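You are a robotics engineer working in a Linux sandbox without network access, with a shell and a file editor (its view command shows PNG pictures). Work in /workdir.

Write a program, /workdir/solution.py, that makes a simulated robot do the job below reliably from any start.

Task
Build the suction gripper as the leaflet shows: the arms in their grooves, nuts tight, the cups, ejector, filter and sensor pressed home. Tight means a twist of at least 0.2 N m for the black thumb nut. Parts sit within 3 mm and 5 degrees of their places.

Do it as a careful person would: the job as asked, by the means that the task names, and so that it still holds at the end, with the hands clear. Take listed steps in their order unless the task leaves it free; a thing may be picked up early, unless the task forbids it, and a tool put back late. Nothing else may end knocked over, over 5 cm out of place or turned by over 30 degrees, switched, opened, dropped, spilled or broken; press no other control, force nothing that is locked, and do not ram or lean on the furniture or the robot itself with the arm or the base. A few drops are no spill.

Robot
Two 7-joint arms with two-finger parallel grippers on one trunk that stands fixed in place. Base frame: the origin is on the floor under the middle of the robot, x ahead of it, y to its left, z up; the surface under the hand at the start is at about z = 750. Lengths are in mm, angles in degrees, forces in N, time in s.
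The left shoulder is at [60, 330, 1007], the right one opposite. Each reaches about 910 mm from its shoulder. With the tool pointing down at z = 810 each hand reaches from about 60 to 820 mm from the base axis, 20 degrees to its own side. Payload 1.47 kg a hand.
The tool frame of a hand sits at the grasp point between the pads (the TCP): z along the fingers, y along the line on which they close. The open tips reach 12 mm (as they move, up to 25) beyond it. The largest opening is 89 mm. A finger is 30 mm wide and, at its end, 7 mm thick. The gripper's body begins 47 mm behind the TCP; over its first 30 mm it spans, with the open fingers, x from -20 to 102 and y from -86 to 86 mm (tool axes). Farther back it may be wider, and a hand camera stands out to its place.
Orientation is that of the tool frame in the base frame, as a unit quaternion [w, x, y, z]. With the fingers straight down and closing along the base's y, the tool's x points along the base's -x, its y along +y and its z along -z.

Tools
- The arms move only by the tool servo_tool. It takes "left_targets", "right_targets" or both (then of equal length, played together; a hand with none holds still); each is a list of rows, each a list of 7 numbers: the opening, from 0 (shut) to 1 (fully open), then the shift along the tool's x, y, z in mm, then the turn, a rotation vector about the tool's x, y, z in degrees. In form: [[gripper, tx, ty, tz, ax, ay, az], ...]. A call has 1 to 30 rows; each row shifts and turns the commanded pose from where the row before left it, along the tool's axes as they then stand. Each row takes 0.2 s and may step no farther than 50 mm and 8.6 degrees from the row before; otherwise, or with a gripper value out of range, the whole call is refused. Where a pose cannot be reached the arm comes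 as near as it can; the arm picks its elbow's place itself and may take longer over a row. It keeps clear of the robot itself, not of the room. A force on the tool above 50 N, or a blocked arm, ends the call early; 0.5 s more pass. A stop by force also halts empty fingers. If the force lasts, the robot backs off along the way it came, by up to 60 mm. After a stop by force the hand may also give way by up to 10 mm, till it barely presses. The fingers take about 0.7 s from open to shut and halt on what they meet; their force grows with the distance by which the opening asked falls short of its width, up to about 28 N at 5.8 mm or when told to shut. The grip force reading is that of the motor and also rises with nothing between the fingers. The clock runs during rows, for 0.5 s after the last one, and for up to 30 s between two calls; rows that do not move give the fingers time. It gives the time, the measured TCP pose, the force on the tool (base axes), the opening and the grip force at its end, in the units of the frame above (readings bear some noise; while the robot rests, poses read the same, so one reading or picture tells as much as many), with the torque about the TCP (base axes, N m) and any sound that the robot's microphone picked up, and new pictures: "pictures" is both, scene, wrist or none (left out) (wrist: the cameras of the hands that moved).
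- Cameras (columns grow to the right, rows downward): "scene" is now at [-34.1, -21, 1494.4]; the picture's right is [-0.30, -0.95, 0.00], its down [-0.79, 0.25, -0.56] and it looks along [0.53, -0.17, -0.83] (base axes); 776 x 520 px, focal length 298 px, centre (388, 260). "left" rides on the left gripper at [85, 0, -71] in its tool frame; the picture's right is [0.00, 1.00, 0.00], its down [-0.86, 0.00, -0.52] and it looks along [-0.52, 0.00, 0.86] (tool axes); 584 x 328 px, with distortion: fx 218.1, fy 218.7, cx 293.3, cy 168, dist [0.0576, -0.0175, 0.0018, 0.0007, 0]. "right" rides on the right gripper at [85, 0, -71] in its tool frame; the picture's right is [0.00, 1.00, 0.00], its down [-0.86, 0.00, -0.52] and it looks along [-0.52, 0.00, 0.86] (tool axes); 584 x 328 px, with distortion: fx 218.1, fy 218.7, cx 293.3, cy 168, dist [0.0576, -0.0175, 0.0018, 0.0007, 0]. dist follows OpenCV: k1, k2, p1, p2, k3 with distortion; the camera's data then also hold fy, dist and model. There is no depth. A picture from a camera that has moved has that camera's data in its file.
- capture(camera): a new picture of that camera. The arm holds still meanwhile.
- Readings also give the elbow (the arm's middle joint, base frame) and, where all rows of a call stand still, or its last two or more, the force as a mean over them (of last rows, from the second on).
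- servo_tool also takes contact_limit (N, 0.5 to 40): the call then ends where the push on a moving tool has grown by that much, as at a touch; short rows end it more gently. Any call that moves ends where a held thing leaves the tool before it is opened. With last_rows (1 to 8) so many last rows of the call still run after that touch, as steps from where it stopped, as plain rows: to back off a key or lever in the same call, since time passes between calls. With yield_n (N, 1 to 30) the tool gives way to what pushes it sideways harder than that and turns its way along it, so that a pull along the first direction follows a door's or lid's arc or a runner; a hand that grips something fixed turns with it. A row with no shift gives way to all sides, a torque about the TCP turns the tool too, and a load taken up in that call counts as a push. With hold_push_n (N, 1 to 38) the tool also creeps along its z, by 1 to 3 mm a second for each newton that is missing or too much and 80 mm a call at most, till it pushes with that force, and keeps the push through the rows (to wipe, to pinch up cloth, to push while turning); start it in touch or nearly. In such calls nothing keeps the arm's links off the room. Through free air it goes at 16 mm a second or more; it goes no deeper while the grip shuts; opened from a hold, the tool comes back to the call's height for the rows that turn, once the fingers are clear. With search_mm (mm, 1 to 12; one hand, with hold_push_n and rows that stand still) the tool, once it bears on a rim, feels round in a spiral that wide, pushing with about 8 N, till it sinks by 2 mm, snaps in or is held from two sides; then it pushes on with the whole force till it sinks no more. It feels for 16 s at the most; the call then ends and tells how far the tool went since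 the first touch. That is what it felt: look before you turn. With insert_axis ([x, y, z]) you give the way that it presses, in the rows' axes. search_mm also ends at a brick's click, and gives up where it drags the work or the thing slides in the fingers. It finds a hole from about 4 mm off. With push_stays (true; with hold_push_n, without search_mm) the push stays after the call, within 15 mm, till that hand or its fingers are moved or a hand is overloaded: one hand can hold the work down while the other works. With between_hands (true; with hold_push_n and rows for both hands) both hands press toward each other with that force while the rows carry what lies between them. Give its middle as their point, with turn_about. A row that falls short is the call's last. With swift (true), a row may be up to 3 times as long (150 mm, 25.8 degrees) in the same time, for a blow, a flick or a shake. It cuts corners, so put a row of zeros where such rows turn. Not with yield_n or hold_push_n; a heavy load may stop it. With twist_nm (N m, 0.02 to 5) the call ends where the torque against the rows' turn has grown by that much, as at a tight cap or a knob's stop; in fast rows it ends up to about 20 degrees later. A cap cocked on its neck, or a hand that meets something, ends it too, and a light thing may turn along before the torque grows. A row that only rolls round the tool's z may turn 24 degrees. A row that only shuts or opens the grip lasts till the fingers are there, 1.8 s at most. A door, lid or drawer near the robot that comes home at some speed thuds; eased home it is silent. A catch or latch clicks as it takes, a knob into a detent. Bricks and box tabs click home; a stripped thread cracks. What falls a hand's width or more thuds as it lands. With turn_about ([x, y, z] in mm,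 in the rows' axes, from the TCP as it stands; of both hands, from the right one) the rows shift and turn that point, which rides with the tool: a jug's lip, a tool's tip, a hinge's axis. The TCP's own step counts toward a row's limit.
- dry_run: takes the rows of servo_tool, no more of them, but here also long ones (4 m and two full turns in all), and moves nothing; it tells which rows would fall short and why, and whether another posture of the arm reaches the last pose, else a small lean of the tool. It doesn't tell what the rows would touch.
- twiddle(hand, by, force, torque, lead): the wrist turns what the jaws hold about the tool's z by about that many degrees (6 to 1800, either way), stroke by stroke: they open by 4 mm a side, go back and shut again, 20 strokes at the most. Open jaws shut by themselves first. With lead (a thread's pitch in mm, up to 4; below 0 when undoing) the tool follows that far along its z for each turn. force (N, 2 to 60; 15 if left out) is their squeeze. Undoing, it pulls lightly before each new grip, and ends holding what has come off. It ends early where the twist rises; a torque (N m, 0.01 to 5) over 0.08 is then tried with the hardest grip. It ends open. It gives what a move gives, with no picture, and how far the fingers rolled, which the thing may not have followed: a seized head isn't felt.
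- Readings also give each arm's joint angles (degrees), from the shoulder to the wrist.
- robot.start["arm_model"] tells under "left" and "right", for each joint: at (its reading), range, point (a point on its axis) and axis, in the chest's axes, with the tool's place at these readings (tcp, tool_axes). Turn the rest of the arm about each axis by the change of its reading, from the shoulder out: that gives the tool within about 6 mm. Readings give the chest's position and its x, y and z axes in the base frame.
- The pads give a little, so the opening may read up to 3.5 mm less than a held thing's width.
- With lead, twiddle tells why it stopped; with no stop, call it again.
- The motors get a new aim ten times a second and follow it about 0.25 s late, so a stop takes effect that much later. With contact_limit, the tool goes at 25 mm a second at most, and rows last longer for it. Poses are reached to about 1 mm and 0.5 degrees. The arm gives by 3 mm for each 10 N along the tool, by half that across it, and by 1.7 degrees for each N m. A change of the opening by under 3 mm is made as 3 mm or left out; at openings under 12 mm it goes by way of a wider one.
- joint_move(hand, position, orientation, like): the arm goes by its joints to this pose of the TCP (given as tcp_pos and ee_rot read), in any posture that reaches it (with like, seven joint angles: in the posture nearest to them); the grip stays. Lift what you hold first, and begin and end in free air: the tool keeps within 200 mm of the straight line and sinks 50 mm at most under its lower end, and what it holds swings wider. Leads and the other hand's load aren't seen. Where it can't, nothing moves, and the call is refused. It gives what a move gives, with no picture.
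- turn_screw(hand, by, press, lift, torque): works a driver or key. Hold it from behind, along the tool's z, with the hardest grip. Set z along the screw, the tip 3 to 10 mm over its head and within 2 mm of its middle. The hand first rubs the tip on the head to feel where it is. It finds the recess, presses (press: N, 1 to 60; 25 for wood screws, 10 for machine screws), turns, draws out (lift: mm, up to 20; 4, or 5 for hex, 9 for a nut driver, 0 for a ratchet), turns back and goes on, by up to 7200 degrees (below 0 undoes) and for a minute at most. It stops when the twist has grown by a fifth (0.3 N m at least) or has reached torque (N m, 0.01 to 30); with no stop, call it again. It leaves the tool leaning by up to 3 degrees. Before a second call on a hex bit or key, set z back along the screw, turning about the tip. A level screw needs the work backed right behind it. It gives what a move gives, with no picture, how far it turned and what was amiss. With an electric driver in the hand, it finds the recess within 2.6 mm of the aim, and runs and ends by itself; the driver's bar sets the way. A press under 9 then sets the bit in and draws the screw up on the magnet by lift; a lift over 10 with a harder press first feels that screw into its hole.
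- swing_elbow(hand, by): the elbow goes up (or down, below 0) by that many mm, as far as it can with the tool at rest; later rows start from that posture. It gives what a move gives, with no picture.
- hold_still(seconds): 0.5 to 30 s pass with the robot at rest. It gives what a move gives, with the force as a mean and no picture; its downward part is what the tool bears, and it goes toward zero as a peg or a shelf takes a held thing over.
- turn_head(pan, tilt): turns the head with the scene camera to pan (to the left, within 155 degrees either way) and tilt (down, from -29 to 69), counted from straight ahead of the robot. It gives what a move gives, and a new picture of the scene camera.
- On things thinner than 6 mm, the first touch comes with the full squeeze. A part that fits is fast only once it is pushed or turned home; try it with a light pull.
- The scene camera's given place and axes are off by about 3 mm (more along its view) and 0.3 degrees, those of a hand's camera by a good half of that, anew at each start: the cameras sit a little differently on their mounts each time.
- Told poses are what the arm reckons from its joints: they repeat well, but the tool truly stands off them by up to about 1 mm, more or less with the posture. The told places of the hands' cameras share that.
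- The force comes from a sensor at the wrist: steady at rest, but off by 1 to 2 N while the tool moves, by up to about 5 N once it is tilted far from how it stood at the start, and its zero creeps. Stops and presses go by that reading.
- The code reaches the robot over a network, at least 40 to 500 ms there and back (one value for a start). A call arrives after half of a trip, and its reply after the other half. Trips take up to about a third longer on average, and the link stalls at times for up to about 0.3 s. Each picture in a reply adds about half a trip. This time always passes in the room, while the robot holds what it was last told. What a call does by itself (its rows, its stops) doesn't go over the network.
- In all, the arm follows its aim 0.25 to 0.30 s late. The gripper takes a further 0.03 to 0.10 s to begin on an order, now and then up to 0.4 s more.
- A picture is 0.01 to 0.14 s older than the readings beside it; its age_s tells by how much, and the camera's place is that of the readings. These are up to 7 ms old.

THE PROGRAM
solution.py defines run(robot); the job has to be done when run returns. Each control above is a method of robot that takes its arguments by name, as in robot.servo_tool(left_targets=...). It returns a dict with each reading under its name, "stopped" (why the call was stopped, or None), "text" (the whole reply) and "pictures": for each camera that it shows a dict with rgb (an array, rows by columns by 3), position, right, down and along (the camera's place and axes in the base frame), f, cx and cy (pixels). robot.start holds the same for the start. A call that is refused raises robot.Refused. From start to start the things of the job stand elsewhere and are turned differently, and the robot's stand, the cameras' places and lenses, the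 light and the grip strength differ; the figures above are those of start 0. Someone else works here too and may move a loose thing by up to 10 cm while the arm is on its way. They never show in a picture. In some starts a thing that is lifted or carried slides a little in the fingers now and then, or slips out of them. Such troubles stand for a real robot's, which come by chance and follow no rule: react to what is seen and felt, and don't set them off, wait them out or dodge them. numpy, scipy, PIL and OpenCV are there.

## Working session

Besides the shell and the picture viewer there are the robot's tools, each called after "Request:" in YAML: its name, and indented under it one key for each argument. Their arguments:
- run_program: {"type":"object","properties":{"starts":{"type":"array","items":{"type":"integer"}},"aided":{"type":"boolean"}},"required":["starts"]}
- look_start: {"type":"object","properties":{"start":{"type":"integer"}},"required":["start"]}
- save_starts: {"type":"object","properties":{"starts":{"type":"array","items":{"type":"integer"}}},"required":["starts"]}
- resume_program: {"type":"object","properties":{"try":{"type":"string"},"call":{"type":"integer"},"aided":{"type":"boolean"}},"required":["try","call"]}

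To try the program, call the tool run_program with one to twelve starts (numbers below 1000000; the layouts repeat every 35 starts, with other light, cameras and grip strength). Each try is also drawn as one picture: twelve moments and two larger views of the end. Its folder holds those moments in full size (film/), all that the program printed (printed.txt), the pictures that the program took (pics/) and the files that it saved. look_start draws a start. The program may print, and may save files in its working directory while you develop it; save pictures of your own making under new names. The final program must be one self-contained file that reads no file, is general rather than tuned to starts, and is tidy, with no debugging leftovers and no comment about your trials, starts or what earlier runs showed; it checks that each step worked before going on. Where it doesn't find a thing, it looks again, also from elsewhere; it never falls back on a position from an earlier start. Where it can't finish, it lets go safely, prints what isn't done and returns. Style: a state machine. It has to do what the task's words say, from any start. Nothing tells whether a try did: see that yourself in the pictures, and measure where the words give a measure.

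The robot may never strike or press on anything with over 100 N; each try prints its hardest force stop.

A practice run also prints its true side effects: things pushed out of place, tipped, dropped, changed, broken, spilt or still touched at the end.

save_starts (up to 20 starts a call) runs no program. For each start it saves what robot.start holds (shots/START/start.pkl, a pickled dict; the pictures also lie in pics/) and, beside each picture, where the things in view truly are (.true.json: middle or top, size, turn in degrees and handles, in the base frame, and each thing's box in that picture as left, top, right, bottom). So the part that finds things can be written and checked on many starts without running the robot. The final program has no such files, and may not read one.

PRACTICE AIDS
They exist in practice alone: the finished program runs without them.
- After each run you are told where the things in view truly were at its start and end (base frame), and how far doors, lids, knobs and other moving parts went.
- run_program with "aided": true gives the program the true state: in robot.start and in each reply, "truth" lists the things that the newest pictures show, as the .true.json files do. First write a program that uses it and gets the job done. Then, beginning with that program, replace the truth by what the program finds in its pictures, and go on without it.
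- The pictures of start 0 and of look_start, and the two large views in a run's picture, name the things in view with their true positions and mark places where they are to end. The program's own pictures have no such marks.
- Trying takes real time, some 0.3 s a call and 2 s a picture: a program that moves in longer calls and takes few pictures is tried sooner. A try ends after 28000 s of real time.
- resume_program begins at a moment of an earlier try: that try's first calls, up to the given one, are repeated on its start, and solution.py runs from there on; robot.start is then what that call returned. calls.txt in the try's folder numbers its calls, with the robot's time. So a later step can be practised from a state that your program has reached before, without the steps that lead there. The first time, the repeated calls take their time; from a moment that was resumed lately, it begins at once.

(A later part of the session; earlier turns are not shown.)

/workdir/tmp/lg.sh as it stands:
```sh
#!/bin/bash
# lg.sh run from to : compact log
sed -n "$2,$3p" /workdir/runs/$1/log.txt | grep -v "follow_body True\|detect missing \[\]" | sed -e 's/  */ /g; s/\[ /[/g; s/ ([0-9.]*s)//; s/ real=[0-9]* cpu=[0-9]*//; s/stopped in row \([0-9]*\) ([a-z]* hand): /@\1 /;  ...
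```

```bash
cd /workdir; ls -d runs/01[4-8]_start* | awk -F'start' '{printf "%s(%d) ", $0, $2%35}' | sed 's/runs\///g'; echo; for d in runs/01[78]_start*; do n=${d##*start}; if [ $((n%35)) = 25 ]; then echo $d; grep -n "pick ejector\|place.*ejector\|refresh ejector" $d/log.txt | cut -c1-220; fi; done; grep -h "pick " runs/01[78]_start*/log.txt | awk '{for(i=1;i<=NF;i++) if($i ~ /^c[0-9]/){c=substr($i,2)+0; if(c>38) print}}' | cut -c1-200 | head -30
```

```text
014_start13(13) 014_start16(16) 014_start20(20) 014_start27(27) 014_start30(30) 014_start32(32) 014_start34(34) 014_start35(0) 014_start36(1) 014_start43(8) 014_start46(11) 014_start58(23) 015_start20(20) 015_start22(22) 015_start26(26) 015_start34(34) 015_start43(8) 015_start58(23) 016_start22(22) 016_start26(26) 016_start43(8) 016_start8(8) 017_start10(10) 017_start12(12) 017_start19(19) 017_start2(2) 017_start21(21) 017_start25(25) 017_start28(28) 017_start29(29) 017_start31(31) 017_start33(33) 017_start67(32) 017_start7(7) 018_start15(15) 018_start18(18) 018_start24(24) 018_start38(3) 018_start39(4) 018_start40(5) 018_start44(9) 018_start49(14) 018_start51(16) 018_start70(0) 018_start81(11) 018_start93(23) 
runs/017_start25
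948:      pick ejector [ 854.7 -253.2  759.1] -> ejector stages 0: right c11.6 lean 28 alpha 90 roll 0 open 68 at [ 849.3 -252.4  780. ] (0.2s)
954:      refresh ejector True est [ 854.5 -252.7  759.1] tilt 90.0 yaw -98.3 | true err [-0.5 -0.7  0.1] tilt 90 yaw -7.0 (0.4s)
955:      pick ejector [ 854.5 -252.7  759.1] -> ejector stages 0: right c12.7 lean 54 alpha 90 roll 0 open 68 at [ 843.5 -251.1  779.5] (0.2s)
960:      refresh ejector True est [ 854.8 -252.3  759.1] tilt 90.0 yaw -99.3 | true err [-0.2 -0.3  0.1] tilt 90 yaw -7.0 (0.3s)
961:      pick ejector [ 854.8 -252.3  759.1] -> ejector stages 0: right c13.4 lean 47 alpha 90 roll 0 open 57 at [ 846.4 -250.9  780.7] (0.2s)
994:      pick ejector [398.9   0.1 759.1] -> ejector stages 2: left c23.6 lean 60 alpha 30 roll 0 open 40 at [395.8 -19.2 777.9] (3.5s)
999:      refresh ejector True est [399.5   0.8 759. ] tilt 90.0 yaw -101.8 | true err [ 0.5 -0.2 -0. ] tilt 90 yaw -9.0 (0.3s)
1000:      pick ejector [399.5   0.8 759. ] -> ejector stages 2: left c21.3 lean 60 alpha 30 roll 0 open 40 at [395.5 -18.3 777.8] (0.2s)
1011:      place ejector tilt 0 left c7.8 lean 30 alpha 30 roll 0 open 40 at [647.5  29.9 867.7] (0.1s)
      pick filter [ 395.  -376.7  761.8] -> filter stages 3: right c38.9 lean 11 alpha 75 roll 0 open 44 at [ 400.5 -382.3  783.3] (9.9s)
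      pick filter [ 394.6 -376.4  761.9] -> filter stages 3: right c39.4 lean 29 alpha 60 roll 0 open 44 at [ 398.5 -380.7  785.3] (9.6s)
      pick filter [ 394.7 -376.4  761.7] -> filter stages 3: right c39.6 lean 16 alpha 75 roll 0 open 44 at [ 394.2 -375.9  783.3] (10.2s)
      pick blue cup [ 423.1 -235.2  766.6] -> far cup of the left arm stages 3: right c45.0 lean 30 alpha 150 roll 0 open 52 at [ 436.3 -231.9  797.3] (6.9s)
      pick blue cup [ 423.1 -235.3  766.6] -> far cup of the left arm stages 3: right c42.7 lean 30 alpha 150 roll -0 open 52 at [ 435.9 -230.5  797.3] (0.4s)
      pick blue cup [ 822.5 -339.5  765.4] -> far cup of the right arm stages 3: right c47.3 lean 30 alpha 150 roll -0 open 52 at [ 814.5 -328.3  796.1] (7.4s)
      pick blue cup [ 821.6 -339.8  766.7] -> far cup of the right arm stages 3: right c45.0 lean 30 alpha 150 roll 0 open 52 at [ 814.7 -328.2  797.5] (0.2s)
      pick ejector [ 580.4 -192.4  767.3] -> ejector stages 3: right c41.8 lean 15 alpha 105 roll 0 open 40 at [ 579.4 -195.9  788.8] (5.9s)
      pick ejector [ 582.9 -194.4  767.5] -> ejector stages 3: right c39.0 lean 14 alpha 105 roll 0 open 40 at [ 582.  -197.5  789.1] (0.2s)
      pick blue cup [817.4 -75.6 770.3] -> far cup of the left arm stages 3: right c47.5 lean 34 alpha 150 roll -17 open 52 at [808.6 -89.3 799.6] (5.4s)
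      pick blue cup [816.4 -74.7 771.3] -> far cup of the left arm stages 3: right c46.1 lean 37 alpha 150 roll -24 open 52 at [805.1 -89.2 799.4] (0.3s)
      pick ejector [ 654.5 -153.1  766.7] -> ejector stages 3: right c46.9 lean 30 alpha 60 roll 0 open 29 at [ 649.4 -149.   790.7] (7.4s)
      pick ejector [ 653.3 -154.2  767.6] -> ejector stages 3: right c43.5 lean 31 alpha 60 roll 0 open 40 at [ 652.1 -153.3  789.9] (0.2s)
      pick ejector [ 750.2 -388.9  767.7] -> ejector stages 3: right c40.0 lean 0 alpha 90 roll 0 open 40 at [ 749.2 -402.   787.7] (6.9s)
      pick blue cup [ 826.4 -372.8  765.3] -> far cup of the right arm stages 3: right c44.3 lean 45 alpha 135 roll -0 open 52 at [ 815.5 -366.2  782.1] (7.1s)
      pick blue cup [ 825.8 -372.7  765.4] -> far cup of the right arm stages 3: right c41.9 lean 45 alpha 135 roll 0 open 52 at [ 814.9 -366.3  782.2] (0.2s)
      pick ejector [ 586.  -242.5  766.2] -> ejector stages 3: right c42.9 lean 15 alpha 105 roll 0 open 40 at [ 584.1 -246.2  789.7] (9.1s)
      pick ejector [ 585.9 -243.5  766.2] -> ejector stages 3: right c40.5 lean 15 alpha 105 roll 0 open 40 at [ 584.  -247.2  789.7] (0.2s)
      pick filter [ 453.9 -186.2  767.6] -> filter stages 3: left c40.7 lean 1 alpha 90 roll 0 open 44 at [ 452.  -186.1  786.5] (10.1s)
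      pick filter [513.4 -35.4 769.4] -> filter stages 3: left c39.8 lean 6 alpha 90 roll -6 open 44 at [507.  -47.6 788.2] (0.3s)
      pick sensor [ 523.1 -386.7  770.3] -> sensor stages 3: right c38.4 lean 46 alpha 45 roll 6 open 46 at [ 539.4 -372.9  794. ] (7.4s)
      pick blue cup [ 868.8 -154.6  771. ] -> far cup of the left arm stages 3: right c50.0 lean 39 alpha 150 roll -18 open 52 at [ 855.  -167.2  798.9] (5.8s)
      pick blue cup [ 867.  -154.3  771.8] -> far cup of the left arm stages 3: right c50.9 lean 48 alpha 150 roll -30 open 52 at [ 849.6 -169.6  796.2] (0.2s)
      pick ejector [ 760.2 -278.5  767.1] -> ejector stages 3: right c45.0 lean 16 alpha 105 roll -6 open 40 at [ 750.3 -268.6  789. ] (6.0s)
      pick ejector [ 760.5 -278.6  767.1] -> ejector stages 3: right c42.9 lean 16 alpha 105 roll -6 open 40 at [ 752.9 -272.4  791.1] (0.1s)
      pick ejector [340.  -60.  759.1] -> ejector stages 3: right c39.4 lean 0 alpha 90 roll 0 open 40 at [341.7 -59.  779.1] (6.8s)
      pick ejector [ 573.1 -280.1  767. ] -> ejector stages 3: right c38.7 lean 1 alpha 90 roll 0 open 29 at [ 565.5 -281.4  788.1] (6.3s)
      pick long arm [590.5 274.  772.3] -> left arm stages 3: left c39.9 lean 21 alpha 30 roll -0 open 27 at [512.3 282.3 798.1] (4.7s)
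      pick filter [ 484.2 -179.2  769.4] -> filter stages 3: left c39.1 lean 1 alpha 90 roll 0 open 44 at [ 483.2 -179.8  788.4] (10.2s)
      pick long arm [644.4  73.7 770.4] -> left arm stages 3: right c56.0 lean 15 alpha 90 roll 1 open 42 at [587.   86.6 793.9] (4.8s)
```

```bash
cd /workdir; for d in runs/01[78]_start*; do echo "== $d"; grep -n "left the tool\|PRINT.*not in the fingers\|PRINT.*not where\|PRINT There is no" $d/log.txt | sed 's/F \[.*\] w/w/' | cut -c1-130 | head -14; done 2>&1 | head -150
```

```text
== runs/017_start10
1018:PRINT The filter is not where it was. 
1063:PRINT The filter is not where it was. 
1375:PRINT The filter is not where it was. 
1398:PRINT There is no way to take the filter where it lies. 
1513:PRINT The filter is not where it was. 
== runs/017_start12
525:  #314 joint l  T1.0 p [ 376.  -185.4  842.1] w 0.0 stopped (left hand): the held thing left the tool
526:PRINT the left arm was stopped on its way: stopped (left hand): the held thing left the tool; the commanded pose is now the me
== runs/017_start19
316:PRINT the thumb nut is not in the fingers. 
== runs/017_start2
644:PRINT the blue cup is not in the fingers. 
== runs/017_start21
196:  #129 servo r n8 d[ 0. -0. 40.] T0.7 p [320.6 210.2 796.9] w 0.0 stopped in row 1 (right hand): the held thing left the tool
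== runs/017_start25
246:PRINT the thumb nut is not in the fingers. 
1146:PRINT The filter is not where it was. 
== runs/017_start28
293:  #172 joint l  T1.6 p [518.3 222.9 845.3] w 0.0 stopped (left hand): the held thing left the tool
294:PRINT the left arm was stopped on its way: stopped (left hand): the held thing left the tool; the commanded pose is now the me
335:PRINT the thumb nut is not in the fingers. 
1063:  #596 joint l  T3.0 p [ 420.4 -265.   883.8] w 0.0 stopped (left hand): the held thing left the tool
1064:PRINT the left arm was stopped on its way: stopped (left hand): the held thing left the tool; the commanded pose is now the m
1222:  #694 joint r  T3.0 p [423.6 -23.1 842.8] w 0.0 heard: thud | stopped (right hand): the held thing left the tool
1223:PRINT the right arm was stopped on its way: stopped (right hand): the held thing left the tool; the commanded pose is now the
== runs/017_start29
296:PRINT the thumb nut is not in the fingers. 
1033:  #583 joint r  T4.0 p [ 456.3 -118.1 1017.8] w 0.0 heard: thud | stopped (right hand): the held thing left the tool
1034:PRINT the right arm was stopped on its way: stopped (right hand): the held thing left the tool; the commanded pose is now the
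== runs/017_start31
119:  #78 joint l  T2.1 p [433.2 -72.6 882.6] w 0.0 stopped (left hand): the held thing left the tool
120:PRINT the left arm was stopped on its way: stopped (left hand): the held thing left the tool; the commanded pose is now the me
166:  #105 joint r  T2.2 p [495.8 -29.4 887.5] w 0.0 stopped (right hand): the held thing left the tool
167:PRINT the right arm was stopped on its way: stopped (right hand): the held thing left the tool; the commanded pose is now the 
1176:  #671 joint l  T1.9 p [507.9  19.  949. ] w 0.0 heard: thud | stopped (left hand): the held thing left the tool
1177:PRINT the left arm was stopped on its way: stopped (left hand): the held thing left the tool; the commanded pose is now the m
== runs/017_start33
188:PRINT the long arm is not in the fingers. 
== runs/017_start67
157:  #105 joint l  T2.4 p [504.4  66.5 871.7] w 0.0 stopped (left hand): the held thing left the tool
158:PRINT the left arm was stopped on its way: stopped (left hand): the held thing left the tool; the commanded pose is now the me
304:  #188 joint r  T2.8 p [ 582.4 -138.2 1040.9] w 0.0 stopped (right hand): the held thing left the tool
305:PRINT the right arm was stopped on its way: stopped (right hand): the held thing left the tool; the commanded pose is now the 
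331:PRINT There is no way to take the short arm where it lies. 
442:PRINT The short arm is not where it was. 
498:PRINT There is no way to take the short arm where it lies. 
540:PRINT The short arm is not where it was. 
603:PRINT The short arm is not where it was. 
625:PRINT There is no way to take the short arm where it lies. 
660:PRINT There is no way to take the short arm where it lies. 
703:PRINT The short arm is not where it was. 
730:PRINT The short arm is not where it was. 
759:PRINT The short arm is not where it was. 
== runs/017_start7
318:PRINT the thumb nut is not in the fingers. 
1035:PRINT There is no way to take the orange cup where it lies. 
1064:PRINT There is no way to take the orange cup where it lies. 
1091:PRINT There is no way to take the orange cup where it lies. 
1122:PRINT There is no way to take the orange cup where it lies. 
1151:PRINT There is no way to take the orange cup where it lies. 
1181:PRINT There is no way to take the orange cup where it lies. 
1210:PRINT There is no way to take the orange cup where it lies. 
1239:PRINT There is no way to take the orange cup where it lies. 
1266:PRINT There is no way to take the orange cup where it lies. 
1295:PRINT There is no way to take the orange cup where it lies. 
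== runs/018_start15
== runs/018_start18
69:PRINT the blue cup is not in the fingers. 
== runs/018_start24
749:PRINT There is no way to take the blue cup where it lies. 
776:PRINT There is no way to take the blue cup where it lies. 
802:PRINT There is no way to take the blue cup where it lies. 
832:PRINT There is no way to take the blue cup where it lies. 
860:PRINT There is no way to take the blue cup where it lies. 
888:PRINT There is no way to take the blue cup where it lies. 
915:PRINT There is no way to take the blue cup where it lies. 
942:PRINT There is no way to take the blue cup where it lies. 
968:PRINT There is no way to take the blue cup where it lies. 
995:PRINT There is no way to take the blue cup where it lies. 
== runs/018_start38
127:  #88 servo l n8 d[-0.  0. 40.] T1.9 p [655.6 300.4 846.5] w 0.0 stopped in row 7 (left hand): the held thing left the tool
== runs/018_start39
163:  #98 servo r n3 d[0. 0. 0.] T2.8 p [ 603.5 -232.1  871.9] w 0.0 the right tool went since the first touch: [-1.5, 0.6, -8.3] 
164:PRINT the long arm is not in the fingers. 
221:PRINT The long arm is not where it was. 
== runs/018_start40
== runs/018_start44
70:  #50 servo l n5 d[ 0. -0. 15.] T1.8 p [624.7 156.3 814.1] w 0.0 stopped in row 5 (left hand): the held thing left the tool
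104:  #70 joint l  T4.1 p [ 379.  -112.   961.9] w 0.0 stopped (left hand): the held thing left the tool
105:PRINT the left arm was stopped on its way: stopped (left hand): the held thing left the tool; the commanded pose is now the me
209:PRINT The long arm is not where it was. 
631:PRINT The blue cup is not where it was. 
926:  #530 servo r n5 d[ 0. -0. 15.] T2.6 p [ 569.8 -385.7  815.2] w 0.0 stopped in row 5 (right hand): the held thing left the to
1132:  #644 joint r  T2.2 p [ 602.4 -359.2  936.9] w 0.0 heard: thud | stopped (right hand): the held thing left the tool
1133:PRINT the right arm was stopped on its way: stopped (right hand): the held thing left the tool; the commanded pose is now the
1195:  #683 servo l n8 d[-0.  0. 40.] T1.7 p [400.4 -19.6 814.1] w 0.0 stopped in row 5 (left hand): the held thing left the tool
== runs/018_start49
46:  #35 joint l  T2.1 p [725.  229.4 920.6] w 0.0 heard: thud | stopped (left hand): the held thing left the tool
47:PRINT the left arm was stopped on its way: stopped (left hand): the held thing left the tool; the commanded pose is now the mea
92:  #63 joint l  T2.8 p [665.9  87.1 919.5] w 0.0 stopped (left hand): the held thing left the tool
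93:PRINT the left arm was stopped on its way: stopped (left hand): the held thing left the tool; the commanded pose is now the mea
1108:  #635 joint l  T1.8 p [ 440.7  169.9 1080.9] w 0.0 heard: thud | stopped (left hand): the held thing left the tool
1109:PRINT the left arm was stopped on its way: stopped (left hand): the held thing left the tool; the commanded pose is now the m
1215:  #702 servo r n9 d[ 1.  -4.1 39.8] T2.4 p [ 485.3 -447.8  844.2] w 0.0 stopped in row 9 (right hand): the held thing left th
1249:  #721 joint r  T5.4 p [371.5 -59.7 878.6] w 0.0 heard: thud | stopped (right hand): the held thing left the tool
1250:PRINT the right arm was stopped on its way: stopped (right hand): the held thing left the tool; the commanded pose is now the
== runs/018_start51
473:PRINT The blue cup is not where it was. 
== runs/018_start70
233:  #145 joint r  T1.7 p [ 571.8 -101.7  932.4] w 0.0 stopped (right hand): the held thing left the tool
234:PRINT the right arm was stopped on its way: stopped (right hand): the held thing left the tool; the commanded pose is now the 
395:  #236 joint l  T1.1 p [712.6  -2.1 963.7] w 0.0 heard: thud | stopped (left hand): the held thing left the tool
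396:PRINT the left arm was stopped on its way: stopped (left hand): the held thing left the tool; the commanded pose is now the me
1278:  #727 joint r  T1.5 p [ 422.9 -294.9  976.6] w 0.0 heard: thud | stopped (right hand): the held thing left the tool
1279:PRINT the right arm was stopped on its way: stopped (right hand): the held thing left the tool; the commanded pose is now the
== runs/018_start81
== runs/018_start93
```

```bash
cd /workdir; tmp/lg.sh 018_start44 568 660 210
```

```text
 #341 r n5 d[-0. 0. 15.] T1.9 p [640.1 -119.7 886.5] F [-0.3 0.1 -0.2] w 40.8 
 #342 r n8 d[-0. 0. 40.] T2.4 p [640. -119.8 926.7] F [-0.3 0. 0.1] w 40.8 
VERIFY t=1138 call=342
 #343 look 78
 #344 joint r T2.9 p [595.5 -96.8 972.5] F [-0.8 0.3 -0.4] w 40.8 
 #345 joint r T1.2 p [596.3 -95.9 902.7] F [-0.5 0.4 0. ] w 40.8 
 #346 r n1 d[0. 0. 0.] T1.5 p [596.2 -97. 902.7] F [-0.5 0.1 0.4] w 88.9 
 #347 look 79
 trace thumb nut q1.0 est [640.1 -119.3 849.4] tilt 0.2 yaw 74.1 | true err [0.1 0.7 1.4] tilt 0 yaw 15.0
 follow_part middle nut [0.1 0.1 0.1] 0.2
PRINT The middle nut is in place. 
CHOOSE t=1143 call=347
 pick blue cup [542.1 -252. 774.1] -> far cup of the left arm stages 1: right c9.4 lean 15 alpha 15 roll -0 open 52 at [538.1 -256. 798.3]
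APPROACH t=1143 call=347
 #348 joint r T3.2 p [540.9 -121. 1103.1] F [-0.3 0.4 0.3] w 88.9 
 #349 joint r T2.8 p [538.4 -256.4 888.2] F [-0.5 0.3 0. ] w 88.9 
 #350 joint r T1.4 p [538.3 -256.4 852.9] F [-0.2 0.3 0.1] w 88.9 
 #351 r n1 d[0. 0. 0.] T1.5 p [538.3 -256.3 853.2] F [-0.2 0.3 0.3] w 52.0 
 #352 look 80
 refresh blue cup True est [542.2 -251.6 774. ] tilt 0.2 yaw 53.3 | true err [0.2 0.4 0. ] tilt 0 yaw 75.0
 pick blue cup [542.2 -251.6 774. ] -> far cup of the left arm stages 1: right c7.2 lean 15 alpha 15 roll 0 open 52 at [537.7 -256.1 801.2]
GRASP t=1152 call=352
 #353 r n1 d[-0.5 -0.1 2.9] T2.1 p [538.3 -256.5 856.4] F [-0.1 0.5 0.3] w 52.0 
 #354 r n9 d[0. -0. -45.] T2.6 p [537.8 -256.4 811.9] F [-0.1 0.2 0.4] w 52.0 
 #355 r n7 d[0. -0. -10.] T2.4 p [537.6 -256.8 801.8] F [-0.4 0.4 0.4] w 52.0 
 #356 r n1 d[0. 0. 0.] T1.2 p [537.7 -256.7 802.3] F [-1.3 0.2 2.9] w 20.3 
 #357 r n5 d[-0. 0. 15.] T1.9 p [537.8 -256.3 816.6] F [-0.2 0.4 0.1] w 20.3 
 #358 r n9 d[-0. 0. 40.] T2.2 p [537.4 -256.7 837.4] F [-0.3 0.2 -0.9] w 20.3 @7 TOUCH
PRINT the right hand was held back. 
RECOVER t=1164 call=358
 #359 r n5 d[0. -0. 15.] T1.5 p [537.2 -256.6 837.7] F [-0.1 0.3 -0.6] w 20.3 @3 TOUCH
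PRINT the right hand was held back. 
RECOVER t=1166 call=359
 #360 r n5 d[0. -0. 15.] T1.6 p [537.5 -256.9 838.5] F [0.9 0.4 -2. ] w 20.3 @4 TOUCH
PRINT the right hand was held back. 
RECOVER t=1168 call=360
 #361 r n6 d[0. -0. 15.] T1.7 p [537.1 -256.8 839. ] F [-0.3 0.1 -1.8] w 20.3 @4 TOUCH
PRINT the right hand was held back. 
RECOVER t=1169 call=361
LET_GO t=1169 call=361
 #362 r n30 d[-0. -0. -44.5] T6.2 p [537.4 -257.3 803.3] F [-0.4 0.1 0.4] w 20.3 @27 TOUCH
 #363 r n1 d[0. 0. 0.] T1.4 p [537.4 -257.3 803.2] F [-0.4 0.1 0.5] w 51.5 
 #364 r n5 d[-0. 0. 15.] T1.9 p [536.6 -256.9 818. ] F [-0.4 0.2 0.2] w 51.5 
 #365 r n9 d[-0. 0. 40.] T2.7 p [536.8 -257.7 858. ] F [-0.3 0. 0.3] w 51.5 
SEARCH t=1182 call=365
 #366 joint r T1.7 p [477.2 -266.6 988.5] F [0. 0.1 0.4] w 51.5 
 #367 joint r T4.0 p [472.5 -190.6 911.8] F [-0.5 0.1 0.5] w 51.5 
 #368 r n1 d[0. 0. 0.] T1.5 p [472.5 -191. 911.6] F [-0.6 0.1 0.5] w 88.9 
 #369 look 81
 #370 joint r T2.1 p [472.7 -191.4 981.6] F [-0.5 0.5 0.1] w 88.9 
 #371 joint r T4.7 p [494.1 -338.5 912.1] F [-0.3 0.3 0.3] w 88.9 
 #372 look 82
CHOOSE t=1196 call=372
 pick blue cup [539.2 -254.9 774.5] -> far cup of the left arm stages 1: right c11.6 lean 15 alpha 15 roll 0 open 52 at [536.3 -264.5 795.5]
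APPROACH t=1196 call=372
 #373 joint r T3.5 p [433.9 -337.4 1112.4] F [-0.3 0. 0.3] w 88.9 
 #374 joint r T4.2 p [536.4 -264.3 849.9] F [-0.3 0.2 0. ] w 88.9 
 #375 r n1 d[0. 0. 0.] T1.5 p [536.6 -264.7 850.8] F [-0.4 0.1 0.2] w 51.5 
 #376 look 83
 refresh blue cup False est [539.2 -254.9 774.5] tilt 0.0 yaw 0.0 | true err [40.2 -53.9 0.5] tilt 0 yaw 97.0
PRINT The blue cup is not where it was. 
SEARCH t=1205 call=376
 #377 joint r T2.5 p [536.8 -265.2 980.7] F [-0.1 0. 0. ] w 51.5 
 #378 joint r T2.8 p [473.5 -188.1 912.3] F [-0.2 0. 0. ] w 51.5 
 #379 r n1 d[0. 0. 0.] T1.5 p [473.4 -188.2 912.4] F [0. 0. -0.1] w 88.9 
 #380 look 84
 #381 joint r T2.0 p [473.2 -188.3 982.5] F [-0.7 0.4 0.1] w 88.9 
 #382 joint r T4.8 p [496.1 -336.4 912.9] F [0.1 0.6 0.5] w 88.9 
 #383 look 85
CHOOSE t=1218 call=383
 pick blue cup [499.2 -200.8 774.1] -> far cup of the left arm stages 1: right c8.5 lean 15 alpha 15 roll 0 open 52 at [494.6 -202.7 795.4]
APPROACH t=1218 call=383
 #384 joint r T4.7 p [437. -219.7 885.3] F [-0.3 0.1 0.3] w 88.9 
 #385 joint r T1.4 p [494.4 -202.8 850.4] F [-0.5 0.3 0.3] w 88.9 
 #386 r n1 d[0. 0. 0.] T1.5 p [494.4 -202.9 850.7] F [-0.6 0.2 0.4] w 51.5 
 #387 look 86
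 refresh blue cup True est [499.2 -200.6 773.6] tilt 0.0 yaw 0.0 | true err [0.2 0.4 -0.4] tilt 0 yaw 97.0
 pick blue cup [499.2 -200.6 773.6] -> far cup of the left arm stages 1: right c6.5 lean 15 alpha 15 roll 0 open 52 at [494.8 -202.8 795. ]
GRASP t=1226 call=387
 #388 r n1 d[0.2 -0.1 -0.4] T2.4 p [494.4 -203.1 850.6] F [-0.3 0.2 0.1] w 51.5 
 #389 r n9 d[-0. -0. -45.] T2.7 p [494.9 -203.2 804.7] F [-0.1 0.1 0.6] w 51.5 
 #390 r n7 d[-0. -0. -10.] T2.3 p [494.7 -202.9 795.3] F [-0.2 0.2 0.5] w 51.5 
 #391 r n1 d[0. 0. 0.] T1.5 p [494.5 -202.9 795.5] F [-0.3 0.2 1.1] w 20.3 
 #392 r n5 d[0. 0. 15.] T1.8 p [494.3 -203.3 810. ] F [-0.2 0. 0.3] w 20.0 
 #393 r n8 d[0. 0. 40.] T2.5 p [494.2 -203.5 849.9] F [0. 0. 0.] w 20.0 
CARRY t=1239 call=393
 #394 look 87
 trace blue cup q5.6 est [499.3 -200.5 828.6] tilt 0.2 yaw 74.5 | true err [0.3 0.5 -0.4] tilt 1 yaw 97.0
```

```bash
cd /workdir; cat src/b_models.py; sed -n 225,284p src/e_world.py
```

```text
# ---------------------------------------------------------------- the things

(OTHER, TABLE, BOARD, SILVER, STEEL, BRASS, BLACK, PLATE, BLOCK, BLUE, ORANGE, RED, GREEN, WHITE, YELLOW,
 FINGER, PAPER, CLOTH, HOLE, GREY) = range(20)

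# The board and the body have their origins under the body's middle, on the board's top.
TABLE_TOP, BOARD_THICKNESS = 750.0, 8.0
STUDS = (112.0, -112.0, 0.0)
PORTS = ((26.0, 56.0), (-26.0, 56.0), (0.0, -56.0))
SOCKETS = (-200.0, -262.0, -324.0)
PANEL = (-188.8, 129.0, -370.0, 370.0, -BOARD_THICKNESS, 0.0, BOARD)
RESTS = [(15 + side * half - 4, 15 + side * half + 4, y - 15, y + 15, 0, 8, GREY)
         for y, half in ((196, 54), (258, 35), (320, 54)) for side in (-1, 1)]
BLOCKS = [(-100, -80, y - 10, y + 10, 0, 12, GREY) for y in SOCKETS]
KIT_BOARD = Solid(
    [PANEL, (-183, -164.7, -75, 75, 0, 0.2, YELLOW), *RESTS, *BLOCKS,
     *[(-94.6, -85.4, y - 4.6, y + 4.6, 12, 12.1, HOLE) for y in SOCKETS]],
    [(x, y, 0, 8, 2.9, 2.9, GREY) for x in (15, 80) for y in SOCKETS], spacing=4)
BODY = Solid(
    [(-65, 65, -90, 90, 0, 12, PLATE), (-60, -52, -40, 40, 12, 12.2, YELLOW),
     (-19.2, 19.2, -135, 135, 41, 67, SILVER),
     (19.2, 41.7, 41.3, 70.6, 43.5, 66.8, BLOCK), (-41.7, -19.2, 41.3, 70.6, 43.5, 66.8, BLOCK),
     *[(-19.2, 19.2, y + side - 2, y + side + 2, 67, 72, SILVER) for y in STUDS for side in (-14, 14)]],
    [(0, 0, 12, 32, 28, 28, SILVER), (0, 0, 32, 41, 38, 38, SILVER),
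     *[(0, y, 67, 94, 2.8, 2.8, STEEL) for y in STUDS],
     *[(x, y, 66.8, 77.4, 7.9, 7.9, BRASS) for x, y in PORTS],
     *[(x, y, 77.4, 77.5, 4.2, 4.2, HOLE) for x, y in PORTS]], spacing=3)

# What stands round the board: the leaflet behind it, stacked cloth at its left, a heap of cloth at its right.
LEAFLET = Solid([(0, 6, -210, 210, 0, 308, PAPER)], spacing=6)
LEAFLET_LEAN = Pose(spin(1, 30.8))
SURROUNDINGS = Solid(
    [(-470, 420, -800, 800, -9, -8, TABLE), (-199, 173, 403, 700, -8, 34, CLOTH), (-158, -80, -620, -428, -8, 30, CLOTH)],
    [cone for x, y, r in ((-58, -474, 77), (-8, -540, 85), (-80, -565, 70))
     for cone in lathe([(-8, 75, r, r, CLOTH), (75, 122, r, r - 30, CLOTH)], x, y)])


@dataclass(eq=False)
class Kind:
    """A kind of part. Its origin is the middle of its lower end, and z points up once it is mounted."""
    name: str
    count: int
    solid: Solid
    colour: int
    rests: tuple            # the tilts at which it can lie on a level surface
    tips: float             # how far above its lower end the fingertips should be to mount it
    lean: float             # a lean of the tool that starts to hinder mounting it
    reach: float = 0.0      # from an arm's middle to its nipples
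    squashed: float = 0.0   # a cup's width in the grip

    @property
    def width(self):
        return 2 * self.solid.high[1]

    @property
    def is_arm(self):
        return self.reach > 0

    @property
    def is_cup(self):
        return self.squashed > 0


def arm_kind(name, count, half, reach, colour):
    nipple = [(14, 18, 7.4, 7.4, BRASS), (18, 36, 6.1, 6.1, STEEL), (36, 45, 3.4, 3.4, STEEL)]
    cones = lathe(nipple, reach) + lathe(nipple, -reach) + lathe([(14, 14.1, 3.5, 3.5, HOLE)])
    return Kind(name, count, Solid([(-half, half, -10, 10, 0, 14, colour)], cones), colour, (0, 90), 6.5, 15, reach)


def turned(*profile):
    return Solid(cones=lathe(profile), spacing=1.5)


STEM = (0, 10, 4, 4, STEEL)
LONG_ARM = arm_kind('long arm', 2, 90, 78, SILVER)
SHORT_ARM = arm_kind('short arm', 1, 62, 50, BLACK)
NUT = Kind('thumb nut', 3, turned((0, 8, 6.5, 6.5, BLACK), (8, 19, 13.3, 13.3, BLACK), (19, 19.1, 3, 3, HOLE)),
           BLACK, (0, 50, 90, 180), 7, 17)
BLUE_CUP = Kind('blue cup', 4, turned((0, 12, 7.6, 7.6, BLUE), (12, 16, 7.6, 13, BLUE), (16, 19.3, 13, 8, BLUE),
                                      (19.3, 23, 8, 13, BLUE), (23, 27, 13, 8, BLUE), (27, 32, 8, 15, BLUE)),
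                BLUE, (0, 71, 83, 180), 13, 11, squashed=20)
ORANGE_CUP = Kind('orange cup', 2, turned((0, 12, 8, 8, ORANGE), (12, 18, 8, 9.2, ORANGE), (18, 25, 9.2, 18, ORANGE)),
                  ORANGE, (0, 68, 180), 12, 11, squashed=24)
EJECTOR = Kind('ejector', 1, turned(STEM, (10, 30, 9, 9, RED), (30, 46, 7.5, 7.5, RED), (46, 46.1, 5.2, 5.2, BLACK)),
               RED, (0, 90, 180), 14, 20)
FILTER = Kind('filter', 1, turned(STEM, (10, 15, 10.6, 10.6, BLACK), (15, 39, 10.2, 10.2, WHITE), (39, 43, 11, 11, WHITE)),
              WHITE, (0, 89, 180), 14, 20)
SENSOR = Kind('sensor', 1, turned(STEM, (10, 15.5, 7, 7, STEEL), (15.5, 34, 12, 12, GREEN), (34, 34.1, 4, 4, WHITE)),
              GREEN, (0, 90, 180), 15, 20)
FITTINGS = (EJECTOR, FILTER, SENSOR)
KINDS = (BLUE_CUP, ORANGE_CUP, EJECTOR, SENSOR, LONG_ARM, SHORT_ARM, NUT, FILTER)

# The gripper, in the tool's frame.
FULL_OPENING = 88.8
CAMERA_MOUNT = Pose(np.array([Y, (-0.8554, 0, -0.5180), (-0.5180, 0, 0.8554)]).T, (85, 0, -70.8))
PALM = Solid([(-28, 28, -53, 53, -75, -47, FINGER), (-38, 38, -53, 53, -150, -75, FINGER),
              (-60, -33, -16, 16, -121, -82, FINGER), (38, 110, -15, 15, -100, -67, FINGER),
              (-38, 38, -38, 38, -195, -150, FINGER)])


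def fingertip(width):
    """How far the fingers reach beyond the TCP at this opening."""
    return np.sqrt(55 ** 2 - (width / 2 - 9) ** 2) - 29.8


def fingers(width):
    """The fingers as the hand's camera sees them."""
    y, tip = width / 2, fingertip(width) - 2.45
    return Solid(mirrored([(-14.4, 13.2, y, y + 1.05, tip - 38, tip + 0.7, FINGER),
                           (-16.7, 15.5, y + 1.05, y + 7.2, tip - 39, tip, FINGER),
                           (-8.9, 7.7, y + 7.2, y + 14, tip - 50, tip - 9.3, FINGER)]), spacing=1.5)


@functools.lru_cache(maxsize=None)
def jaws(width):
    """The room that the fingers and their links take up."""
    y, tip = width / 2, fingertip(width)
    knuckle = vec(*[np.interp(width, (0, 22, 45, 89), line) for line in ((52, 62.5, 72.5, 87), (-38, -42, -50, -70))])
    corners = np.linspace(vec(y + 19, tip - 38), knuckle, 5)
    links = [(-9, 9, y, out, -75, z, FINGER) for out, z in zip(corners[1:, 0], corners[:-1, 1])]
    return Solid(mirrored([(-16, 16, y, y + 7.2, tip - 39, tip, FINGER),
                           (-9, 9, y + 7.2, y + 14, tip - 50, tip - 11, FINGER), *links]))

    BRINK = 245.0                       # nearer to the robot than this, the table's edge mimics parts
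    OUTLINED = 0.45                     # the share of its edges that shows a part to be there
    THERE, STILL_THERE = 0.6, 0.3       # the qualities that show a part somewhere, and where it is expected

    def __init__(self):
        self.board = self.body = self.leaflet = self.floor = self.cloths = None
        self.bench = self.firm_bench = Relief.level(TABLE_TOP + 130)
        self.body_lost = False
        self.parts, self.slots = [], leaflet_slots()
        self.given_up = []      # parts that a close look hasn't borne out, or that couldn't be got at
        self.sockets = [Slot('socket', None, Pose(pos=(-90, y, 3)), 9, 0) for y in SOCKETS]

    def seat(self, slot):
        if slot in self.sockets:
            return self.board @ slot.seat
        if slot.carrier:
            return self.body @ (slot.carrier.place if slot.carrier.part else slot.carrier.seat) @ slot.seat
        return self.body @ slot.seat

    def mounted(self):
        return [slot for slot in self.slots if slot.part]

    def loose(self, kind=None):
        return [part for part in self.parts if part.slot not in self.slots and kind in (None, part.kind)]

    def missing(self, kind):
        return kind.count - sum(part.kind is kind for part in self.parts)

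    def put(self, part, pose, slot=None):
        """Notes that a part is at this pose now, in a slot or in none."""
        if part.slot and part.slot is not slot:
            part.slot.part, part.slot.fast, part.slot.done = None, False, False
        part.pose, part.slot = pose, slot
        if slot:
            slot.part, slot.place = part, self.body.inverse() @ pose

    def forget(self, part):
        self.put(part, part.pose)
        self.parts.remove(part)

    def move_body(self, pose):
        self.body = pose
        for slot in self.mounted():
            slot.part.pose = pose @ slot.place

    def things(self, without=()):
        """The known things as (solid, pose); without names parts, or the solids of the board or the body."""
        fixed = [(SURROUNDINGS, self.board), (KIT_BOARD, self.board), (LEAFLET, self.leaflet), (BODY, self.body)]
        return ([thing for thing in fixed if thing[1] is not None and thing[0] not in without]
                + [part.thing for part in self.parts if part not in without])

    def relief(self, without=(), firm=False):
        return (self.firm_bench if firm else self.bench).plus(self.things([SURROUNDINGS, KIT_BOARD, LEAFLET, *without]))

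    @staticmethod
    def bareness(patch):
        """1 where the table's blue shows, -1 elsewhere."""
        return np.clip((patch.features[2] - patch.features[1] - 0.2) * 10, -1, 1)

    def find_board(self, views):
```

```bash
cd /workdir; cat src/c_hands.py; cat src/a_geom.py | sed -n 1,140p
```

```text
# ---------------------------------------------------------------- the robot

SHOULDER = {'left': vec(60, 330, 1007), 'right': vec(60, -330, 1007)}
JOINT_SIGNS = {'left': vec(-1, 1, -1, 1, -1, 1, -1), 'right': np.ones(7)}
JOINT_LOW, JOINT_HIGH = vec(-175, -116, -175, -3, -175, -95, -175), vec(175, 118, 175, 181, 175, 178, 175)
UPPER_ARM, FOREARM, WRIST = vec(52.5, 0, 293), vec(-77.5, 0, 342.5), vec(-76, 0, 246.8)
FLANGE = spin(2, 180)
DOWN = spin(1, 180)
ARM_STYLES = ((0, 1), (25, 1), (-25, 1), (50, 1), (-50, 1), (0, -1), (30, -1), (-30, -1))


def forward(side, joints):
    """The tool's pose, the elbow and the wrist at these joint angles."""
    q = np.moveaxis(joints * JOINT_SIGNS[side], -1, 0)
    upper = spin(2, q[0]) @ spin(1, q[1]) @ spin(2, q[2])
    fore = upper @ spin(1, q[3])
    hand = fore @ spin(2, q[4]) @ spin(1, q[5])
    elbow = SHOULDER[side] + upper @ UPPER_ARM
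    wrist = elbow + fore @ FOREARM
    return Pose(hand @ spin(2, q[6]) @ FLANGE, wrist + hand @ WRIST), elbow, wrist


def posture(side, tool, style):
    """Joint angles for the tool's poses with the elbow's swing and the wrist's side of style, and how
    awkward they are: inf where the arm can't take them with room to spare."""
    swing, flip = np.radians(style[0]), style[1]
    upper_length, fore_length = norm(UPPER_ARM), norm(FOREARM)
    offset = np.degrees(np.arctan2(UPPER_ARM[0], UPPER_ARM[2]) - np.arctan2(FOREARM[0], FOREARM[2]))
    z = tool.axis
    centre = tool.pos - WRIST[2] * z - SHOULDER[side]
    along = unit(centre) - 0.3 * Z
    for _ in range(12):
        y = flip * unit(np.cross(along, z))
        wrist = centre - WRIST[0] * np.cross(y, z)
        span, out = norm(wrist), unit(wrist)
        cosine = (span ** 2 - upper_length ** 2 - fore_length ** 2) / (2 * upper_length * fore_length)
        bend = np.degrees(np.arccos(np.clip(cosine, -1, 1))) + offset
        chord = UPPER_ARM + spin(1, bend) @ FOREARM
        level = unit(np.cross(Z, out))
        hinge = np.cos(swing) * level + np.sin(swing) * np.cross(out, level)
        upper = np.stack([np.cross(hinge, out), hinge, out], -1) @ spin(1, -bearing(chord[..., (2, 0)]))
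        fore = upper @ spin(1, bend)
        along = fore[..., 2]
    hand = np.stack([np.cross(y, z), y, z], -1)
    m, n = transposed(fore) @ hand, transposed(hand) @ tool.rot @ FLANGE
    sign = np.where(dot(upper[..., :2, 2], out[..., :2]) >= 0, 1.0, -1.0)
    joints = JOINT_SIGNS[side] * np.degrees(np.stack([
        np.arctan2(sign * upper[..., 1, 2], sign * upper[..., 0, 2]),
        sign * np.arccos(np.clip(upper[..., 2, 2], -1, 1)),
        np.arctan2(sign * upper[..., 2, 1], -sign * upper[..., 2, 0]), np.radians(bend),
        np.arctan2(-m[..., 0, 1], m[..., 1, 1]), np.arctan2(-m[..., 2, 0], m[..., 2, 2]),
        np.arctan2(n[..., 1, 0], n[..., 0, 0])], -1))
    slack = upper_length + fore_length - span
    room = np.minimum(joints - JOINT_LOW, JOINT_HIGH - joints).min(-1)
    cost = (abs(style[0]) / 12 + 4 * (flip < 0) + np.maximum(25 - slack, 0) ** 2 / 60
            + np.maximum(35 - room, 0) / 5 + np.maximum(15 - abs(joints[..., 5]), 0) / 5 + abs(joints[..., 6]) / 120)
    ahead, aside, _ = np.moveaxis((wrist + SHOULDER[side]) * np.sign(SHOULDER[side]), -1, 0)
    off_trunk = ahead > 150 + 0.3 * np.maximum(130 - aside, 0)
    reached = (slack > 3) & (room > 10) & off_trunk & (norm(forward(side, joints)[0].pos - tool.pos) < 1)
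    return joints, np.where(reached, cost, np.inf)


def best_posture(side, tools, rise=0.0):
    """For an array of poses: the least awkward joint angles from which the tool can also rise, and their cost."""
    joints, costs = np.zeros((len(tools), 7)), np.full(len(tools), np.inf)
    near = norm(tools.pos - WRIST[2] * tools.axis - SHOULDER[side]) < norm(UPPER_ARM) + norm(FOREARM) - WRIST[0]
    for style in ARM_STYLES:
        todo = np.flatnonzero(near & (costs > 2 + abs(style[0]) / 12 + 4 * (style[1] < 0)))
        if len(todo):
            found, cost = posture(side, tools[todo], style)
            if rise:
                raised, cost_raised = posture(side, tools[todo].shifted(rise * Z), style)
                cost = np.where(abs(raised - found).max(-1) < 40, np.maximum(cost, cost_raised), np.inf)
            better = cost < costs[todo]
            joints[todo[better]], costs[todo[better]] = found[better], cost[better]
    return joints, costs


def postures_near(side, tools, like):
    """For each of the poses that the arm can reach, the joint angles nearest to like."""
    found, costs = map(np.array, zip(*[posture(side, tools, style) for style in ARM_STYLES]))
    changes = abs(found - like).max(-1) + costs
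    return found[changes.argmin(0), np.arange(len(tools))][np.isfinite(changes.min(0))]


class Mishap(Exception):
    """A step went otherwise than planned."""


class NoWay(Mishap):
    """A move could not be made, and nothing has moved."""


class Link:
    """The connection to the robot, with its newest readings and the number of snaps that have been heard."""

    def __init__(self, robot):
        self.robot, self.reply, self.snaps = robot, robot.start, 0

    def call(self, name, **arguments):
        try:
            reply = getattr(self.robot, name)(**arguments)
        except self.robot.Refused as refusal:
            raise NoWay(f'{name} was refused: {refusal}') from refusal
        if 'left_tcp_pos' in reply:
            self.reply = reply
        self.snaps += 'snap' in reply['text']
        return reply


class Hand:
    """One arm with its gripper. Rows go from the commanded pose, which is tracked in aim."""

    def __init__(self, link, side):
        self.link, self.side = link, side
        self.aim, self.opening = self.pose, FULL_OPENING
        self.camera, self.tint = CAMERA_MOUNT, np.zeros(3)

    def _read(self, name):
        return np.array(self.link.reply[f'{self.side}_{name}'], float)

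    @property
    def pose(self):
        return Pose(Rotation.from_quat(np.roll(self._read('ee_rot'), -1)).as_matrix(), self._read('tcp_pos'))

    @property
    def joints(self):
        return self._read('joint angles')

    @property
    def width(self):
        return float(self._read('grip_width'))

    @property
    def force(self):
        return self._read('force')

    @property
    def compliance(self):
        """How far the tool gives way to a force, in mm for each N."""
        joints, axis = self.joints, self.pose.axis
        lever = (forward(self.side, joints + 0.1 * np.eye(7))[0].pos - forward(self.side, joints)[0].pos) / np.radians(0.1)
        return 0.85e-6 * lever.T @ lever + 0.15 * (np.eye(3) + np.outer(axis, axis))

    def rows_to(self, goal, stride):
        shift, twist = goal.pos - self.aim.pos, turn_of(self.aim.rot.T @ goal.rot)
        count = int(max(1, np.ceil(norm(shift) / stride), np.ceil(norm(twist) / 6)))
        frames = self.aim.rot @ turn(np.arange(count)[:, None] * twist / count)
        return [[self.opening / FULL_OPENING, *(shift @ frame / count).tolist(), *(twist / count).tolist()]
                for frame in frames]

    def servo(self, rows, **options):
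        return self.link.call('servo_tool', **{f'{self.side}_targets': rows}, **options)

    def move(self, goal, opening=None, stride=30.0, **options):
        """Goes straight toward goal and gives the reply of the last call, which may tell of a stop."""
        if opening is not None:
            self.opening = float(np.clip(opening, 0, FULL_OPENING))
        start, rows = self.aim, self.rows_to(goal, stride)
        for first in range(0, len(rows), 30):
            reply = self.servo(rows[first:first + 30], **options)
            if reply['stopped'] and "on the row's line" in reply['text']:
                way = unit(goal.pos - start.pos)
                self.aim = Pose(goal.rot, start.pos + way * dot(self.pose.pos - start.pos, way))
                return reply
            if reply['stopped'] or 'out of reach' in reply['text']:
                self.aim = self.pose
                return reply
        self.aim = goal
        return reply

    def go(self, goal, opening=None, stride=30.0, **options):
        """Goes straight to goal through free air."""
        for _ in range(2):
            reply = self.move(goal, opening, stride, **options)
            if reply['stopped']:
                raise Mishap(f'the {self.side} hand was stopped: {reply["stopped"]}')
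            if norm(self.pose.pos - goal.pos) < 2.2 and norm(turn_of(self.pose.rot.T @ goal.rot)) < 1.5:
                return
            self.aim = self.pose
        raise Mishap(f'the {self.side} hand fell short of its aim')

    def set_opening(self, opening):
        if opening != self.opening:
            self.move(self.aim, opening)

    def swing(self, joints, halvings=2):
        """Goes straight to these joint angles, in shorter moves if a long one is refused."""
        goal = forward(self.side, joints)[0]
        quaternion = np.roll(Rotation.from_matrix(np.array(goal.rot)).as_quat(), 1)
        try:
            reply = self.link.call('joint_move', hand=self.side, position=goal.pos.tolist(),
                                   orientation=quaternion.tolist(), like=joints.tolist())
        except NoWay:
            if not halvings:
                raise
            self.swing((self.joints + joints) / 2, halvings - 1)
            return self.swing(joints, halvings - 1)
        if reply['stopped'] or norm(self.pose.pos - goal.pos) > 8:
            self.aim = self.pose
            raise Mishap(f'the {self.side} arm was stopped on its way: {reply["stopped"]}')
        self.aim = goal

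"""Builds the suction gripper of the leaflet with two arms, from pictures and touch.

The hand cameras find the kit's board, the gripper body and the loose parts by comparing their pictures
with models of the things. A planner picks grasps, and sets a part down for a new grasp where it lies
badly. A state machine (class Job) takes the leaflet's steps in order and checks each one.
Lengths are in mm, angles in degrees, forces in N.
"""
import collections
import contextlib
import copy
import functools
import heapq
import itertools
from dataclasses import dataclass, field

import cv2
import numpy as np
import scipy.linalg
from scipy.spatial.transform import Rotation

cv2.setNumThreads(1)

# ---------------------------------------------------------------- geometry

X, Y, Z = np.eye(3)


def vec(*values):
    return np.array(values, float)


def dot(a, b):
    return (np.asarray(a) * b).sum(-1)


def norm(v):
    return np.sqrt(dot(v, v))


def unit(v):
    return v / np.maximum(norm(v), 1e-9)[..., None]


def across(v, axis):
    """The part of v that is square to the unit vector axis."""
    return v - dot(v, axis)[..., None] * axis


def angle(a, b):
    return np.degrees(np.arccos(np.clip(dot(unit(a), unit(b)), -1, 1)))


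def heading(degrees):
    a = np.radians(degrees)
    return np.stack([np.cos(a), np.sin(a), np.zeros_like(a)], -1)


def bearing(v):
    return np.degrees(np.arctan2(v[..., 1], v[..., 0]))


def transposed(matrix):
    return np.swapaxes(matrix, -1, -2)


def turn(rotvec):
    """Rotation matrices of rotation vectors."""
    flat = Rotation.from_rotvec(np.radians(rotvec).reshape(-1, 3)).as_matrix()
    return flat.reshape(np.shape(rotvec)[:-1] + (3, 3))


def turn_of(matrix):
    return Rotation.from_matrix(matrix).as_rotvec(degrees=True)


def spin(axis, degrees):
    """Rotation matrices about the axis with this index."""
    c, s = np.cos(np.radians(degrees)), np.sin(np.radians(degrees))
    i, j = (axis + 1) % 3, (axis + 2) % 3
    matrix = np.zeros(np.shape(degrees) + (3, 3))
    matrix[..., axis, axis] = 1
    matrix[..., i, i], matrix[..., j, j], matrix[..., i, j], matrix[..., j, i] = c, c, -s, s
    return matrix


def turn_between(a, b):
    """The smallest rotation that takes direction a to direction b."""
    return turn(unit(np.cross(a, b + vec(1e-7, 2e-7, 0))) * angle(a, b)[..., None])


def grid(*lines):
    """All combinations of values from the lines, one in each row."""
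    return np.stack(np.meshgrid(*lines, indexing='ij'), -1).reshape(-1, len(lines)).astype(float)


class Pose:
    """One placement or an array of them; pose @ pose chains, pose(points) carries points."""

    def __init__(self, rot=np.eye(3), pos=(0, 0, 0)):
        rot, pos = np.asarray(rot, float), np.asarray(pos, float)
        shape = np.broadcast_shapes(rot.shape[:-2], pos.shape[:-1])
        self.rot, self.pos = np.broadcast_to(rot, shape + (3, 3)), np.broadcast_to(pos, shape + (3,))

    @staticmethod
    def stack(poses):
        return Pose(np.concatenate([p.rot.reshape(-1, 3, 3) for p in poses]),
                    np.concatenate([p.pos.reshape(-1, 3) for p in poses]))

    def __len__(self):
        return len(self.pos.reshape(-1, 3))

    def __getitem__(self, index):
        return Pose(self.rot[index], self.pos[index])

    def __matmul__(self, other):
        return Pose(self.rot @ other.rot, (self.rot @ other.pos[..., None])[..., 0] + self.pos)

    def __call__(self, points):
        points = np.asarray(points)
        return points @ transposed(self.rot) + (self.pos if points.ndim == 1 else self.pos[..., None, :])

    def inverse(self):
        back = np.linalg.inv(self.rot)
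        return Pose(back, -(back @ self.pos[..., None])[..., 0])

    def shifted(self, by):
        return Pose(self.rot, self.pos + by)

    def turned(self, rot, about):
        return Pose(rot, about) @ self.shifted(-about)

    @property
    def axis(self):
        return self.rot[..., 2]


class Solid:
    """Boxes (x0, x1, y0, y1, z0, z1, material) and upright cones (x, y, z0, z1, r0, r1, material)."""

    def __init__(self, boxes=(), cones=(), spacing=2.0):
```

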